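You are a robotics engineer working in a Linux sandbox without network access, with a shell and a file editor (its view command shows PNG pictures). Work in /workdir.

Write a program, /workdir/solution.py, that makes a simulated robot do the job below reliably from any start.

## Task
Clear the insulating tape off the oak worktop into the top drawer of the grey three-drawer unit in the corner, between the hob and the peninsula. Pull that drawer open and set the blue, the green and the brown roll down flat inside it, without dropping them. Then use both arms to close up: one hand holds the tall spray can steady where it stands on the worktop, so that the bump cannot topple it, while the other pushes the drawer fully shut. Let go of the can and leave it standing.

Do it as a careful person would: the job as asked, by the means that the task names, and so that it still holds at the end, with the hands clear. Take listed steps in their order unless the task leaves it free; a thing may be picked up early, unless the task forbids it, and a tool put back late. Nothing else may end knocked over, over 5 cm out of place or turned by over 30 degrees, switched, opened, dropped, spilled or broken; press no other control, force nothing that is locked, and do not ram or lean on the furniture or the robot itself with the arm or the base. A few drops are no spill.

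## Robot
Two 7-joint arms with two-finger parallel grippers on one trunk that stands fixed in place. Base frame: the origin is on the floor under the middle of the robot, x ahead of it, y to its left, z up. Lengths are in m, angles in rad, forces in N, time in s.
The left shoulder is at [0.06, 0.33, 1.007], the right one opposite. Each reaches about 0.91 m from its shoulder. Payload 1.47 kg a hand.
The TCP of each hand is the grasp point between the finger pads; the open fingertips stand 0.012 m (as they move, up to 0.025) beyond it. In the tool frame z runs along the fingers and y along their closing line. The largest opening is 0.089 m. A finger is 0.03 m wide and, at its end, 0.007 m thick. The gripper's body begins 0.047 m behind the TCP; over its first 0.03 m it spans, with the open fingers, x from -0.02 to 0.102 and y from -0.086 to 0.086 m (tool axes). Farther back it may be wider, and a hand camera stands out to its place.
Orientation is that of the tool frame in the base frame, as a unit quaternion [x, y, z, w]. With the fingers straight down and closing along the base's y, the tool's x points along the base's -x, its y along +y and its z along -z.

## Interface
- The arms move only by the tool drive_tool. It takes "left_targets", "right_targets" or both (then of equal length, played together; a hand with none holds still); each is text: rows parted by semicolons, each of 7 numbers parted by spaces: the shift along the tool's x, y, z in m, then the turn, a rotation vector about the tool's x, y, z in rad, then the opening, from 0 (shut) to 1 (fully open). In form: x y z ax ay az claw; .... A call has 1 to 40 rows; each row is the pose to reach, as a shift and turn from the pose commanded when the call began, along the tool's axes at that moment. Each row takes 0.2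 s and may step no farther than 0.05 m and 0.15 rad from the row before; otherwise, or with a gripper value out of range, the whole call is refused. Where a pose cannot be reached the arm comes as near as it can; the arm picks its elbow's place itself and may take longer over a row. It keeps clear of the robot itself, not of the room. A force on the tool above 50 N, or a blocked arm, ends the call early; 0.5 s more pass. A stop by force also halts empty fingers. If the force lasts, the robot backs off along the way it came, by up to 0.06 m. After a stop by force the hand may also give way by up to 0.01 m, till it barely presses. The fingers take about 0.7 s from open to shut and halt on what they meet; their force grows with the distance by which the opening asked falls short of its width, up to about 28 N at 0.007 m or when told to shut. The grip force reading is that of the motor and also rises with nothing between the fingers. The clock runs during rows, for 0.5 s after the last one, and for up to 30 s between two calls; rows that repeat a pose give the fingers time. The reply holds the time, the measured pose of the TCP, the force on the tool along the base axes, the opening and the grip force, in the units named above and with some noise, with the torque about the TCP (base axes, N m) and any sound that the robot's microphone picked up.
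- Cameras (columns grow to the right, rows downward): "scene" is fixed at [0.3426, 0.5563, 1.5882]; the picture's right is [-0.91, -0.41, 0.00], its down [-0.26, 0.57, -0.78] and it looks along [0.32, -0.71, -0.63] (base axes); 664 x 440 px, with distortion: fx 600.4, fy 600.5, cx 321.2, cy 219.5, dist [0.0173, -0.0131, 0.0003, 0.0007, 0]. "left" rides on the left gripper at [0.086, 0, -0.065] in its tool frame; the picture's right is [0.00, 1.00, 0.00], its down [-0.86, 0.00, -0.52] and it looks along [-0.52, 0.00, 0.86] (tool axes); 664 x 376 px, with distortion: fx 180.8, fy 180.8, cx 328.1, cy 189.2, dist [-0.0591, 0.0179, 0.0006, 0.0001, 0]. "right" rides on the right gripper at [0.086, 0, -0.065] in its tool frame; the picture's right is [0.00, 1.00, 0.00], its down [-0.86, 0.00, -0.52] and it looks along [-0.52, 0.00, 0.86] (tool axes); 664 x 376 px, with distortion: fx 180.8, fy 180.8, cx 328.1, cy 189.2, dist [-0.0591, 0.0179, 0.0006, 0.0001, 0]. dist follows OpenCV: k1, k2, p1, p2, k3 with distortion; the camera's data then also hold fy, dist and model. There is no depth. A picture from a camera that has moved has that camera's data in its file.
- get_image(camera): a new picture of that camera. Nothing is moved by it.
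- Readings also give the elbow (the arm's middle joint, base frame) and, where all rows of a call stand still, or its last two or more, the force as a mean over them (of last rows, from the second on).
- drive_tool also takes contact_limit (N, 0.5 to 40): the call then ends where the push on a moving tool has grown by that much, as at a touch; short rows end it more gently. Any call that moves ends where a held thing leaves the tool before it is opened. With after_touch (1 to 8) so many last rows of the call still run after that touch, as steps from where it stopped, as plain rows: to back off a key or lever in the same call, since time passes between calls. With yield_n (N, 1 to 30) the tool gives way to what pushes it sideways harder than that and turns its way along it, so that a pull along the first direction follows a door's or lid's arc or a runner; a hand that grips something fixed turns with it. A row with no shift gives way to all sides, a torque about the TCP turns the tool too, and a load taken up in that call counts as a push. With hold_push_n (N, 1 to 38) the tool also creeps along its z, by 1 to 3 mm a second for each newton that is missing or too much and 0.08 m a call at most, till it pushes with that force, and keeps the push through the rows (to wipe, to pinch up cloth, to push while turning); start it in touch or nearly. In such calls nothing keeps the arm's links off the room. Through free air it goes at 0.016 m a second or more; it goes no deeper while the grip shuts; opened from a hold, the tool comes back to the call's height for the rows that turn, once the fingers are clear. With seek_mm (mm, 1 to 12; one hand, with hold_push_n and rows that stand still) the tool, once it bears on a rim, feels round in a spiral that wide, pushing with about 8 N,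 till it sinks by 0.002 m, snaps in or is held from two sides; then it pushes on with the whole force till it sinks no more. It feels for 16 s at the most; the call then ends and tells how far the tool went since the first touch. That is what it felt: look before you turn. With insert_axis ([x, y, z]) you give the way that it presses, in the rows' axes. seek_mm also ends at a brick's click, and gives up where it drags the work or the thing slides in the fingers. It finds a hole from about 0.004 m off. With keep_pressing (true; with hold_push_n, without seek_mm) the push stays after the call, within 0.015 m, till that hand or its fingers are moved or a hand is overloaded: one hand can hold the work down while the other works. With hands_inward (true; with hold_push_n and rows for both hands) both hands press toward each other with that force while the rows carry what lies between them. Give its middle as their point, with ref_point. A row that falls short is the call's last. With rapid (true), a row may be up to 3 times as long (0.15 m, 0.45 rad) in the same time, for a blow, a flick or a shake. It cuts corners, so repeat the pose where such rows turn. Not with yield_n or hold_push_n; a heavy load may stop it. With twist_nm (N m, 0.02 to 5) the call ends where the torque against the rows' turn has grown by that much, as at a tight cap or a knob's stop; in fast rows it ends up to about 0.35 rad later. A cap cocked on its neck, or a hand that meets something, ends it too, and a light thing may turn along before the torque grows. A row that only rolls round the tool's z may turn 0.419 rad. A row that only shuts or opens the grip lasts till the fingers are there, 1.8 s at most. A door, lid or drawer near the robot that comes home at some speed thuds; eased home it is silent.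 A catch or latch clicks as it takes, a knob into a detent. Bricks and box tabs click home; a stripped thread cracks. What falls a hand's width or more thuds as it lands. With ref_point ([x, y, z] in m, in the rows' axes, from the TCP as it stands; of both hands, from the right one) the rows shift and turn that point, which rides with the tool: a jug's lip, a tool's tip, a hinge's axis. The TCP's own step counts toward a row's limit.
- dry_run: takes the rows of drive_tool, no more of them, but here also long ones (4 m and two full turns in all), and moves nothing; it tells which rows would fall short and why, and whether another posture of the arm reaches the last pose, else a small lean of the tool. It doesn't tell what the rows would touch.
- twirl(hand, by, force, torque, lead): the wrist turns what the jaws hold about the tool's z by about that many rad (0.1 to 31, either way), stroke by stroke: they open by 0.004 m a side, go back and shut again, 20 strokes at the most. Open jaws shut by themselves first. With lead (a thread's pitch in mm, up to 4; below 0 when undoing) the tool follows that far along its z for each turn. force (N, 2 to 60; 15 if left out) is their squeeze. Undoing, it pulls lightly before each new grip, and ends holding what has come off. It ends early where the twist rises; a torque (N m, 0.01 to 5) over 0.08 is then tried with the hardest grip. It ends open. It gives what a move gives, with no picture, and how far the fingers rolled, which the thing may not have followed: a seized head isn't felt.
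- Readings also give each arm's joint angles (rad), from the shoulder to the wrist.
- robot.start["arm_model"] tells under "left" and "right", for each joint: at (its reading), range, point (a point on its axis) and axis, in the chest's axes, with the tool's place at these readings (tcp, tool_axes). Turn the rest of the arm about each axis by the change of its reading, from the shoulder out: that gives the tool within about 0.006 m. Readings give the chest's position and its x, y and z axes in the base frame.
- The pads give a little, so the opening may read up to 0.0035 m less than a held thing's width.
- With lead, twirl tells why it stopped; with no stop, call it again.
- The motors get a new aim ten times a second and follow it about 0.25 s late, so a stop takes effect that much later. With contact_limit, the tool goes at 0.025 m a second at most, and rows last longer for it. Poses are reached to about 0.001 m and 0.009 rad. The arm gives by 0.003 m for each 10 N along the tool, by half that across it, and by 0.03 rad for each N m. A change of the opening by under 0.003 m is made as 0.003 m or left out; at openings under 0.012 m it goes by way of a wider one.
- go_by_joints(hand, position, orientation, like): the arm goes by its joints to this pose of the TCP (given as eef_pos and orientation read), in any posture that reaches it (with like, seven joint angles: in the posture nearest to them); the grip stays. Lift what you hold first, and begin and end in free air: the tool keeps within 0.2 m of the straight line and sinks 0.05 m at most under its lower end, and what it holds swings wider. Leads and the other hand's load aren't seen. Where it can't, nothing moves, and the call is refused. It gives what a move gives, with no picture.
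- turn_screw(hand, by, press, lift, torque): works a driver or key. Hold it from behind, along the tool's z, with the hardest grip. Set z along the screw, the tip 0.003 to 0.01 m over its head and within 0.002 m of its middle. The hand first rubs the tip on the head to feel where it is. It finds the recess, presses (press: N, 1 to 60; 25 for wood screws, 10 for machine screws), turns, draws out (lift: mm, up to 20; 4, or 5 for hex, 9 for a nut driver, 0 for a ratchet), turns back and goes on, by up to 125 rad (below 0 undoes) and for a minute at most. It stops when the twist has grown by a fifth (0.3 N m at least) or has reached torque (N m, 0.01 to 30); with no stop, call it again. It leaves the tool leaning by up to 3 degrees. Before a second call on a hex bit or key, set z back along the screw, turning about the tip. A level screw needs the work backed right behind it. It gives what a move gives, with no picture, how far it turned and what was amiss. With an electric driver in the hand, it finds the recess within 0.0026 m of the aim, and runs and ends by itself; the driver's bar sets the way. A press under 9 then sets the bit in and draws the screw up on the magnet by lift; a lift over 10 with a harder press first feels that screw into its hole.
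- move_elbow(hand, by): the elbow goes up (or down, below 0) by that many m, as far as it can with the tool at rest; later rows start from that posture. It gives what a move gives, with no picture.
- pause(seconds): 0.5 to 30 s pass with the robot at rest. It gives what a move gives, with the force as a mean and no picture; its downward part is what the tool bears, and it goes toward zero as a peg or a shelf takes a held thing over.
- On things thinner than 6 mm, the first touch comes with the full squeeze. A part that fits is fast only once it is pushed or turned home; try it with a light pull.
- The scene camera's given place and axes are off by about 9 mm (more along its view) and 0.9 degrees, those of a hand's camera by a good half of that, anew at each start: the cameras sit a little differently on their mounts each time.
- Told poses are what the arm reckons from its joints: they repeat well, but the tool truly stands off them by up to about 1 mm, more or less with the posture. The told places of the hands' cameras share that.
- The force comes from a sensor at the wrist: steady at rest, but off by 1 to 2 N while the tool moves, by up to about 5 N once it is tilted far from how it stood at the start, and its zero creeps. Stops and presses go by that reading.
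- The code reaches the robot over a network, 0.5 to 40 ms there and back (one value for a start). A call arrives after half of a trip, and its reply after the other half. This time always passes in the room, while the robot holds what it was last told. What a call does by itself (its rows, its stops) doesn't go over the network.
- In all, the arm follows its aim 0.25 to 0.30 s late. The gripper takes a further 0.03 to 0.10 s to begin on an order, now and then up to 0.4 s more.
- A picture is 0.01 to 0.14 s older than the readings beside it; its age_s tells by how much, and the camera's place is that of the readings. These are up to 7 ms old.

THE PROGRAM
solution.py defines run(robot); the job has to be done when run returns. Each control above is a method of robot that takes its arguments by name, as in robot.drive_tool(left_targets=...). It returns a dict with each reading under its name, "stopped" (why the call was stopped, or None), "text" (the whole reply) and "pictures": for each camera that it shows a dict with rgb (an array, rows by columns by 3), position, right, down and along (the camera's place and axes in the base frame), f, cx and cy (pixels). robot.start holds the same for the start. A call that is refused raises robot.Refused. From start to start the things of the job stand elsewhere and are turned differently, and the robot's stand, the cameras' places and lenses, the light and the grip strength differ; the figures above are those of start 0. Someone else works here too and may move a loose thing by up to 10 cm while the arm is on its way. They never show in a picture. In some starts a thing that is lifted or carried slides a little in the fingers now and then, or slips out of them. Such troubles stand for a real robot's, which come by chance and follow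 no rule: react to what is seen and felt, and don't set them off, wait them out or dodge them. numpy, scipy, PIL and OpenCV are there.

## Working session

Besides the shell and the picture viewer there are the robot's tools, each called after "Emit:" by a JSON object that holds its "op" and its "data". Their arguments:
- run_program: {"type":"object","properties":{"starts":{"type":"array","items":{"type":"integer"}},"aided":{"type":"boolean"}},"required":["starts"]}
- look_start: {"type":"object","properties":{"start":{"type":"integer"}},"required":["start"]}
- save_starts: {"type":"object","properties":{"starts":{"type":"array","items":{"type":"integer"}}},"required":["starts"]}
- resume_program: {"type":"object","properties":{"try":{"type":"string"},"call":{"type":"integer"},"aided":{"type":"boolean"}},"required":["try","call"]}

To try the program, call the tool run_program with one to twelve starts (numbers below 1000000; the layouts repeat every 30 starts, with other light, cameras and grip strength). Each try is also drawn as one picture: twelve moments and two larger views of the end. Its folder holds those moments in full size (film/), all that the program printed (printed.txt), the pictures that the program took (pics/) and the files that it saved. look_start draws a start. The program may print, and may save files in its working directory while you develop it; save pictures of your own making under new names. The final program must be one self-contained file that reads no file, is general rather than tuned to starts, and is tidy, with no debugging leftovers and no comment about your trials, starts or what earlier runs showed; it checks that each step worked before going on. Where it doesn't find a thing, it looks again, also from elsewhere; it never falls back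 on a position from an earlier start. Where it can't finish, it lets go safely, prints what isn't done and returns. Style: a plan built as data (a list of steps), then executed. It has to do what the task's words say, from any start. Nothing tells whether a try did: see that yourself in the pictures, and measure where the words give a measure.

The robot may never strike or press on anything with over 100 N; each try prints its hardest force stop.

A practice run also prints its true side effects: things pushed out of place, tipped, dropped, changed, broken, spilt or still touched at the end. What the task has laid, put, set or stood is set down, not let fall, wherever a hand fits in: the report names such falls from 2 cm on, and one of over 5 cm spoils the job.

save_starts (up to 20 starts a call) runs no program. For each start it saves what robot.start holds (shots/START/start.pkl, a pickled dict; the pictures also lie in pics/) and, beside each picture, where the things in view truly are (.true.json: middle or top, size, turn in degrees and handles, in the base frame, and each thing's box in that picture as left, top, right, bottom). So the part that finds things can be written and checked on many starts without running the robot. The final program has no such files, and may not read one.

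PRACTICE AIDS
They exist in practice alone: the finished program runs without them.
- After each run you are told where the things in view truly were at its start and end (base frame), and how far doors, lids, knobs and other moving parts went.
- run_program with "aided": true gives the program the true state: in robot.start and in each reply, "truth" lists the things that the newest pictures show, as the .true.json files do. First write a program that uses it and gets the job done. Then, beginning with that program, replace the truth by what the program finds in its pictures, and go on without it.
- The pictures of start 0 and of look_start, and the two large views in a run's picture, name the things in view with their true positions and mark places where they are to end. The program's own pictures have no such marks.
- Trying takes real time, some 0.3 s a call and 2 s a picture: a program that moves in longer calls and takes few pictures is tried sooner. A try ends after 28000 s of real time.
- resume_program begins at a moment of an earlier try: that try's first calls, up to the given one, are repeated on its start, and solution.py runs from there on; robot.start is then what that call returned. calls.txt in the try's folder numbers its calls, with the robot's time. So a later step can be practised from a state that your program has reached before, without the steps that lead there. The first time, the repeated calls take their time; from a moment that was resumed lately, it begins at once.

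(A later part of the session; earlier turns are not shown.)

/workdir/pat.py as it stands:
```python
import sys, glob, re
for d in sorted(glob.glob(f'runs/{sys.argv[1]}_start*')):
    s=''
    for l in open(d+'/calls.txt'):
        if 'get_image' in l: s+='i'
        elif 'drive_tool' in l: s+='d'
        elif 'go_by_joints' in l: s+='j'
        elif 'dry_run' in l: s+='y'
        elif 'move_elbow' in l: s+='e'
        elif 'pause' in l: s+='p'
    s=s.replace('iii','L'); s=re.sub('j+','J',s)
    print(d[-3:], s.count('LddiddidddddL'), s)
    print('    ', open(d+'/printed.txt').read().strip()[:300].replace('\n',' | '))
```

Emit:
{"op": "run_program", "data": {"starts": [190,191,192,193,194,195,196,197,198,199]}}

```text
start 190: the program ran to its end; ended at 261 s after 192 calls; force stops 0; side effects: none; picture: runs/031_start190/film.png
truly, at the start (base frame, m): upper corner drawer middle [0.811, -0.21, 0.756], slid to 0.0 (shut 0.0, open 0.42); blue insulating tape middle [0.868, 0.0, 0.919], turned 180.0 degrees; green insulating tape middle [0.869, -0.099, 0.92], turned -155.0 degrees; brown insulating tape middle [0.849, -0.231, 0.919], turned -35.0 degrees; spray can middle [0.933, 0.174, 0.999], turned 59.0 degrees
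truly, at the end (base frame, m): upper corner drawer middle [0.811, -0.21, 0.756], slid to 0.0 (shut 0.0, open 0.42); spray can middle [0.934, 0.174, 0.999], turned 60.0 degrees
truly, parts that move: upper corner drawer slides from 0 (shut) to 420 (open) mm: 0 at the start, 0 to 293.6 on the way, 0 at the end; hob zone four key slides from 0 (shut) to 2 (open) mm: -0 at the start, -0 to -0 on the way, -0 at the end; hob zone three key slides from 0 (shut) to 2 (open) mm: -0 at the start, -0 to -0 on the way, -0 at the end; medium corner drawer slides from 0 (shut) to 420 (open) mm: 0 at the start, 0 to 0 on the way, 0 at the end; narrow peninsula cupboard door turns from 0 (shut) to 88 (open) degrees: 0 at the start, 0 to 0 on the way, 0 at the end; hob zone two key slides from 0 (shut) to 2 (open) mm: -0 at the start, -0 to -0 on the way, -0 at the end; hob zone one key slides from 0 (shut) to 2 (open) mm: -0 at the start, -0 to -0 on the way, -0 at the end
Done.

start 191: the program ran to its end; ended at 273 s after 205 calls; force stops 0; side effects: none; picture: runs/031_start191/film.png
truly, at the start (base frame, m): upper corner drawer middle [0.811, -0.26, 0.756], slid to 0.0 (shut 0.0, open 0.42); blue insulating tape middle [0.836, -0.035, 0.919], turned -77.0 degrees; green insulating tape middle [0.843, -0.161, 0.92], turned -23.0 degrees; brown insulating tape middle [0.85, -0.31, 0.919], turned 180.0 degrees; spray can middle [0.648, 0.074, 0.999], turned -15.0 degrees; lid middle [0.648, 0.074, 1.083], turned -15.0 degrees
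truly, at the end (base frame, m): upper corner drawer middle [0.811, -0.26, 0.756], slid to 0.0 (shut 0.0, open 0.42); spray can middle [0.648, 0.074, 0.999], turned -15.0 degrees
truly, parts that move: upper corner drawer slides from 0 (shut) to 420 (open) mm: 0 at the start, 0 to 294.5 on the way, 0 at the end; medium corner drawer slides from 0 (shut) to 420 (open) mm: 0 at the start, 0 to 0 on the way, 0 at the end; hob zone four key slides from 0 (shut) to 2 (open) mm: -0 at the start, -0 to -0 on the way, -0 at the end; narrow peninsula cupboard door turns from 0 (shut) to 88 (open) degrees: 0 at the start, 0 to 0 on the way, 0 at the end; hob zone three key slides from 0 (shut) to 2 (open) mm: -0 at the start, -0 to -0 on the way, -0 at the end; hob zone two key slides from 0 (shut) to 2 (open) mm: -0 at the start, -0 to -0 on the way, -0 at the end; hob zone one key slides from 0 (shut) to 2 (open) mm: -0 at the start, -0 to -0 on the way, -0 at the end
Done.

start 192: the program ran to its end; ended at 265 s after 188 calls; force stops 0; side effects: none; picture: runs/031_start192/film.png
truly, at the start (base frame, m): upper corner drawer middle [0.758, 0.39, 0.756], slid to 0.0 (shut 0.0, open 0.42); blue insulating tape middle [0.626, 0.555, 0.919], turned -135.0 degrees; green insulating tape middle [0.72, 0.503, 0.919], turned 59.0 degrees; brown insulating tape middle [0.795, 0.399, 0.919], turned -84.0 degrees; spray can middle [0.635, 0.673, 0.999], turned 155.0 degrees; lid middle [0.635, 0.673, 1.083], turned 155.0 degrees; hob zone four key middle [0.23, 0.76, 0.915], slid to -0.0 (shut 0.0, open 0.002)
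truly, at the end (base frame, m): upper corner drawer middle [0.758, 0.39, 0.756], slid to 0.0 (shut 0.0, open 0.42); spray can middle [0.634, 0.673, 0.999], turned 156.0 degrees; lid middle [0.634, 0.673, 1.083], turned 156.0 degrees
truly, parts that move: upper corner drawer slides from 0 (shut) to 420 (open) mm: 0 at the start, 0 to 299 on the way, 0 at the end; hob zone four key slides from 0 (shut) to 2 (open) mm: -0 at the start, -0 to -0 on the way, -0 at the end; medium corner drawer slides from 0 (shut) to 420 (open) mm: 0 at the start, 0 to 0 on the way, 0 at the end; narrow peninsula cupboard door turns from 0 (shut) to 88 (open) degrees: 0 at the start, 0 to 0 on the way, 0 at the end
Done.

start 193: the program ran to its end; ended at 263 s after 184 calls; force stops 0; side effects: none; picture: runs/031_start193/film.png
truly, at the start (base frame, m): upper corner drawer middle [0.722, 0.496, 0.756], slid to 0.0 (shut 0.0, open 0.42); blue insulating tape middle [0.602, 0.659, 0.919], turned -170.0 degrees; green insulating tape middle [0.662, 0.576, 0.919], turned 167.0 degrees; brown insulating tape middle [0.757, 0.483, 0.919], turned 8.0 degrees; spray can middle [0.496, 0.772, 0.999], turned -155.0 degrees; lid middle [0.496, 0.772, 1.083], turned -155.0 degrees
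truly, at the end (base frame, m): upper corner drawer middle [0.722, 0.496, 0.756], slid to 0.0 (shut 0.0, open 0.42); spray can middle [0.495, 0.771, 0.999], turned -155.0 degrees; lid middle [0.495, 0.771, 1.083], turned -155.0 degrees; hob zone four key middle [0.194, 0.866, 0.915], slid to -0.0 (shut 0.0, open 0.002)
truly, parts that move: upper corner drawer slides from 0 (shut) to 420 (open) mm: 0 at the start, 0 to 299.4 on the way, 0 at the end; hob zone four key slides from 0 (shut) to 2 (open) mm: -0 at the start, -0 to -0 on the way, -0 at the end; medium corner drawer slides from 0 (shut) to 420 (open) mm: 0 at the start, 0 to 0 on the way, 0 at the end; narrow peninsula cupboard door turns from 0 (shut) to 88 (open) degrees: 0 at the start, 0 to 0 on the way, 0 at the end; hob zone three key slides from 0 (shut) to 2 (open) mm: -0 at the start, -0 to -0 on the way, -0 at the end
Done.

start 194: the program ran to its end; ended at 277 s after 204 calls; force stops 0; side effects: none; picture: runs/031_start194/film.png
truly, at the start (base frame, m): upper corner drawer middle [0.762, -0.26, 0.756], slid to 0.0 (shut 0.0, open 0.42); blue insulating tape middle [0.806, -0.058, 0.919], turned -133.0 degrees; green insulating tape middle [0.809, -0.178, 0.92], turned -30.0 degrees; brown insulating tape middle [0.782, -0.31, 0.919], turned -180.0 degrees; spray can middle [0.681, 0.054, 0.999], turned 25.0 degrees; lid middle [0.681, 0.054, 1.083], turned 25.0 degrees
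truly, at the end (base frame, m): upper corner drawer middle [0.762, -0.26, 0.756], slid to 0.0 (shut 0.0, open 0.42); spray can middle [0.681, 0.054, 0.999], turned 26.0 degrees; hob zone one key middle [0.65, 0.525, 0.915], slid to -0.0 (shut 0.0, open 0.002); hob zone two key middle [0.65, 0.475, 0.915], slid to -0.0 (shut 0.0, open 0.002); hob zone three key middle [0.65, 0.425, 0.915], slid to -0.0 (shut 0.0, open 0.002)
truly, parts that move: upper corner drawer slides from 0 (shut) to 420 (open) mm: 0 at the start, 0 to 294.2 on the way, 0 at the end; hob zone four key slides from 0 (shut) to 2 (open) mm: -0 at the start, -0 to -0 on the way, -0 at the end; hob zone three key slides from 0 (shut) to 2 (open) mm: -0 at the start, -0 to -0 on the way, -0 at the end; hob zone two key slides from 0 (shut) to 2 (open) mm: -0 at the start, -0 to -0 on the way, -0 at the end; medium corner drawer slides from 0 (shut) to 420 (open) mm: 0 at the start, 0 to 0 on the way, 0 at the end; narrow peninsula cupboard door turns from 0 (shut) to 88 (open) degrees: 0 at the start, 0 to 0 on the way, 0 at the end; hob zone one key slides from 0 (shut) to 2 (open) mm: -0 at the start, -0 to -0 on the way, -0 at the end
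Done.

start 195: the program ran to its end; ended at 283 s after 203 calls; force stops 0; side effects: none; picture: runs/031_start195/film.png
truly, at the start (base frame, m): upper corner drawer middle [0.758, 0.461, 0.756], slid to 0.0 (shut 0.0, open 0.42); blue insulating tape middle [0.648, 0.649, 0.919], turned -135.0 degrees; green insulating tape middle [0.725, 0.576, 0.92], turned -46.0 degrees; brown insulating tape middle [0.81, 0.452, 0.919], turned 144.0 degrees; spray can middle [0.539, 0.716, 0.999], turned -127.0 degrees; lid middle [0.539, 0.716, 1.083], turned -127.0 degrees; hob zone four key middle [0.23, 0.831, 0.915], slid to -0.0 (shut 0.0, open 0.002)
truly, at the end (base frame, m): upper corner drawer middle [0.758, 0.461, 0.756], slid to 0.0 (shut 0.0, open 0.42); spray can middle [0.539, 0.716, 0.999], turned -127.0 degrees; lid middle [0.539, 0.716, 1.083], turned -127.0 degrees; hob zone four key middle [0.23, 0.831, 0.915], slid to -0.0 (shut 0.0, open 0.002)
truly, parts that move: upper corner drawer slides from 0 (shut) to 420 (open) mm: 0 at the start, 0 to 299.9 on the way, 0 at the end; hob zone four key slides from 0 (shut) to 2 (open) mm: -0 at the start, -0 to -0 on the way, -0 at the end; hob zone three key slides from 0 (shut) to 2 (open) mm: -0 at the start, -0 to -0 on the way, -0 at the end; medium corner drawer slides from 0 (shut) to 420 (open) mm: 0 at the start, 0 to 0 on the way, 0 at the end; narrow peninsula cupboard door turns from 0 (shut) to 88 (open) degrees: 0 at the start, 0 to 0 on the way, 0 at the end; hob zone two key slides from 0 (shut) to 2 (open) mm: -0 at the start, -0 to -0 on the way, -0 at the end
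Done.

start 196: the program ran to its end; ended at 265 s after 195 calls; force stops 0; side effects: none; picture: runs/031_start196/film.png
truly, at the start (base frame, m): upper corner drawer middle [0.758, 0.39, 0.756], slid to 0.0 (shut 0.0, open 0.42); blue insulating tape middle [0.636, 0.576, 0.919], turned -26.0 degrees; green insulating tape middle [0.695, 0.501, 0.92], turned 166.0 degrees; brown insulating tape middle [0.799, 0.396, 0.919], turned 7.0 degrees; spray can middle [0.471, 0.461, 0.999], turned 124.0 degrees; lid middle [0.471, 0.461, 1.083], turned 124.0 degrees; hob zone four key middle [0.23, 0.76, 0.915], slid to -0.0 (shut 0.0, open 0.002)
truly, at the end (base frame, m): upper corner drawer middle [0.758, 0.39, 0.756], slid to 0.0 (shut 0.0, open 0.42); spray can middle [0.47, 0.461, 0.999], turned 123.0 degrees; lid middle [0.47, 0.461, 1.083], turned 123.0 degrees; hob zone four key middle [0.23, 0.76, 0.915], slid to -0.0 (shut 0.0, open 0.002); hob zone three key middle [0.194, 0.796, 0.915], slid to -0.0 (shut 0.0, open 0.002); hob zone two key middle [0.159, 0.831, 0.915], slid to -0.0 (shut 0.0, open 0.002)
truly, parts that move: upper corner drawer slides from 0 (shut) to 420 (open) mm: 0 at the start, 0 to 299 on the way, 0 at the end; hob zone four key slides from 0 (shut) to 2 (open) mm: -0 at the start, -0 to -0 on the way, -0 at the end; medium corner drawer slides from 0 (shut) to 420 (open) mm: 0 at the start, 0 to 0 on the way, 0 at the end; narrow peninsula cupboard door turns from 0 (shut) to 88 (open) degrees: 0 at the start, 0 to 0 on the way, 0 at the end; hob zone three key slides from 0 (shut) to 2 (open) mm: -0 at the start, -0 to -0 on the way, -0 at the end; hob zone two key slides from 0 (shut) to 2 (open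) mm: -0 at the start, -0 to -0 on the way, -0 at the end; hob zone one key slides from 0 (shut) to 2 (open) mm: -0 at the start, -0 to -0 on the way, -0 at the end
Done.

start 197: the program ran to its end; ended at 287 s after 211 calls; force stops 0; side effects: none; picture: runs/031_start197/film.png
truly, at the start (base frame, m): upper corner drawer middle [0.811, -0.26, 0.756], slid to 0.0 (shut 0.0, open 0.42); blue insulating tape middle [0.86, -0.08, 0.919], turned 132.0 degrees; green insulating tape middle [0.869, -0.18, 0.92], turned 180.0 degrees; brown insulating tape middle [0.857, -0.298, 0.919], turned 23.0 degrees; spray can middle [0.676, -0.005, 0.999], turned 7.0 degrees; lid middle [0.676, -0.005, 1.083], turned 7.0 degrees
truly, at the end (base frame, m): upper corner drawer middle [0.811, -0.26, 0.756], slid to -0.0 (shut 0.0, open 0.42); spray can middle [0.676, -0.005, 0.999], turned 7.0 degrees
truly, parts that move: upper corner drawer slides from 0 (shut) to 420 (open) mm: 0 at the start, 0 to 294.1 on the way, -0 at the end; medium corner drawer slides from 0 (shut) to 420 (open) mm: 0 at the start, 0 to 0 on the way, 0 at the end; narrow peninsula cupboard door turns from 0 (shut) to 88 (open) degrees: 0 at the start, 0 to 0 on the way, 0 at the end; hob zone four key slides from 0 (shut) to 2 (open) mm: -0 at the start, -0 to -0 on the way, -0 at the end; hob zone three key slides from 0 (shut) to 2 (open) mm: -0 at the start, -0 to -0 on the way, -0 at the end; hob zone two key slides from 0 (shut) to 2 (open) mm: -0 at the start, -0 to -0 on the way, -0 at the end; hob zone one key slides from 0 (shut) to 2 (open) mm: -0 at the start, -0 to -0 on the way, -0 at the end
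Done.

start 198: the program ran to its end; ended at 263 s after 194 calls; force stops 0; side effects: none; picture: runs/031_start198/film.png
truly, at the start (base frame, m): upper corner drawer middle [0.761, -0.26, 0.756], slid to 0.0 (shut 0.0, open 0.42); blue insulating tape middle [0.773, -0.036, 0.919], turned -31.0 degrees; green insulating tape middle [0.784, -0.15, 0.919], turned -57.0 degrees; brown insulating tape middle [0.786, -0.3, 0.919], turned 97.0 degrees; spray can middle [0.621, -0.033, 0.999], turned -113.0 degrees; lid middle [0.621, -0.033, 1.083], turned -113.0 degrees
truly, at the end (base frame, m): upper corner drawer middle [0.761, -0.26, 0.756], slid to 0.0 (shut 0.0, open 0.42); spray can middle [0.621, -0.034, 0.999], turned -113.0 degrees
truly, parts that move: upper corner drawer slides from 0 (shut) to 420 (open) mm: 0 at the start, 0 to 294.1 on the way, 0 at the end; hob zone four key slides from 0 (shut) to 2 (open) mm: -0 at the start, -0 to -0 on the way, -0 at the end; hob zone three key slides from 0 (shut) to 2 (open) mm: -0 at the start, -0 to -0 on the way, -0 at the end; hob zone two key slides from 0 (shut) to 2 (open) mm: -0 at the start, -0 to -0 on the way, -0 at the end; hob zone one key slides from 0 (shut) to 2 (open) mm: -0 at the start, -0 to -0 on the way, -0 at the end; medium corner drawer slides from 0 (shut) to 420 (open) mm: 0 at the start, 0 to 0 on the way, 0 at the end; narrow peninsula cupboard door turns from 0 (shut) to 88 (open) degrees: 0 at the start, 0 to 0 on the way, 0 at the end
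Done.

start 199: the program ran to its end; ended at 275 s after 191 calls; force stops 0; side effects: none; picture: runs/031_start199/film.png
truly, at the start (base frame, m): upper corner drawer middle [0.761, -0.26, 0.756], slid to 0.0 (shut 0.0, open 0.42); blue insulating tape middle [0.818, -0.044, 0.919], turned 50.0 degrees; green insulating tape middle [0.801, -0.149, 0.919], turned 76.0 degrees; brown insulating tape middle [0.814, -0.3, 0.919], turned 130.0 degrees; spray can middle [0.709, 0.09, 0.999], turned 15.0 degrees; lid middle [0.709, 0.09, 1.083], turned 15.0 degrees
truly, at the end (base frame, m): upper corner drawer middle [0.761, -0.26, 0.756], slid to 0.0 (shut 0.0, open 0.42); spray can middle [0.709, 0.09, 0.999], turned 15.0 degrees; hob zone two key middle [0.65, 0.475, 0.915], slid to -0.0 (shut 0.0, open 0.002); hob zone one key middle [0.65, 0.525, 0.915], slid to -0.0 (shut 0.0, open 0.002); hob zone three key middle [0.65, 0.425, 0.915], slid to -0.0 (shut 0.0, open 0.002); hob zone four key middle [0.65, 0.375, 0.915], slid to -0.0 (shut 0.0, open 0.002)
truly, parts that move: upper corner drawer slides from 0 (shut) to 420 (open) mm: 0 at the start, 0 to 293.3 on the way, 0 at the end; hob zone four key slides from 0 (shut) to 2 (open) mm: -0 at the start, -0 to -0 on the way, -0 at the end; hob zone three key slides from 0 (shut) to 2 (open) mm: -0 at the start, -0 to -0 on the way, -0 at the end; hob zone two key slides from 0 (shut) to 2 (open) mm: -0 at the start, -0 to -0 on the way, -0 at the end; hob zone one key slides from 0 (shut) to 2 (open) mm: -0 at the start, -0 to -0 on the way, -0 at the end; medium corner drawer slides from 0 (shut) to 420 (open) mm: 0 at the start, 0 to 0 on the way, 0 at the end; narrow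 peninsula cupboard door turns from 0 (shut) to 88 (open) degrees: 0 at the start, 0 to 0 on the way, 0 at the end
Done.
```

```bash
cd /workdir && python verify.py 031 && python pat.py 031
```

```text
v/verify_031_0.png (1962, 1200)
v/verify_031_1.png (1962, 1200)
v/verify_031_2.png (1962, 600)
190 3 LJLJdiddddddddLddJddddddLddJLJLLJdLddLddiddidddddLLddJLddLddiddidddddLLddJLddLddiddidddddLdJLLJdLdidididididididddJdddddLdddJddJL
     Done.
191 3 LJdJLJdiddddddddLddJddddddLddJLJLLJdLddLddiddidddddLLddJLddLddiddidddddLLddJdLddLdLdJLddLddiddidddddLdJLLJLdididididididididddJdddddLddJddJL
     Done.
192 3 LJLJdiddddddddLddJLJLLJdLddLddiddidddddLLddJdLddLddiddidddddLLddJdLddLddiddidddddLdJLLJdLdididididididididddJdddddLdddJddJL
     Done.
193 3 LJLJdiddddddddLddJLJLLJdLddLddiddidddddLLddJdLddLddiddidddddLLddJdLddLddiddidddddLdJLLJdLdidididididididddJdddddLdddJddJL
     Done.
194 3 LJLJdiddddddddLddJddddddLddJLJLLJdLddLddiddidddddLLddJdLdddLdJdLddLddiddidddddLLddJdLddLddiddidddddLdJLLJLdididididididididddJdddddLddJddJL
     Done.
195 3 LJLJdiddddddddLddJLJLLJdLdddLdJdLddLddiddidddddLLddJdLddLddiddidddddLLddJdLddLddiddidddddLdJLLJdLdididididididididddJdddddLdddJddJL
     Done.
196 3 LJdJdLdJdiddddddddLddJdLdJLLJdLddLddiddidddddLLddJdLddLddiddidddddLLddJdLddLddiddidddddLdJLLJdLdididididididididddJdddddLdddJddJL
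     Done.
197 3 LJdLdJdiddddddddLddJddddddLddJLJLLJdLddLddiddidddddLLddJLddLdLJdLddLddiddidddddLLddJdLddLddiddidddddLdJLLJdLdidididididididddJdddddLdddJddJL
     Done.
198 3 LJdLdJdiddddddddLddJddddddLddJLJLLJdLddLddiddidddddLLddJdLddLddiddidddddLLddJdLddLddiddidddddLdJLLJLdididididididididddJddddLddJddJL
     Done.
199 3 LJLJdiddddddddLddJddddddLddJLJLLJdLddLddiddidddddLLddJdLddLddiddidddddLLddJdLddLddiddidddddLdJLLJLdididididididididddJdddddLddJddJL
     Done.
```

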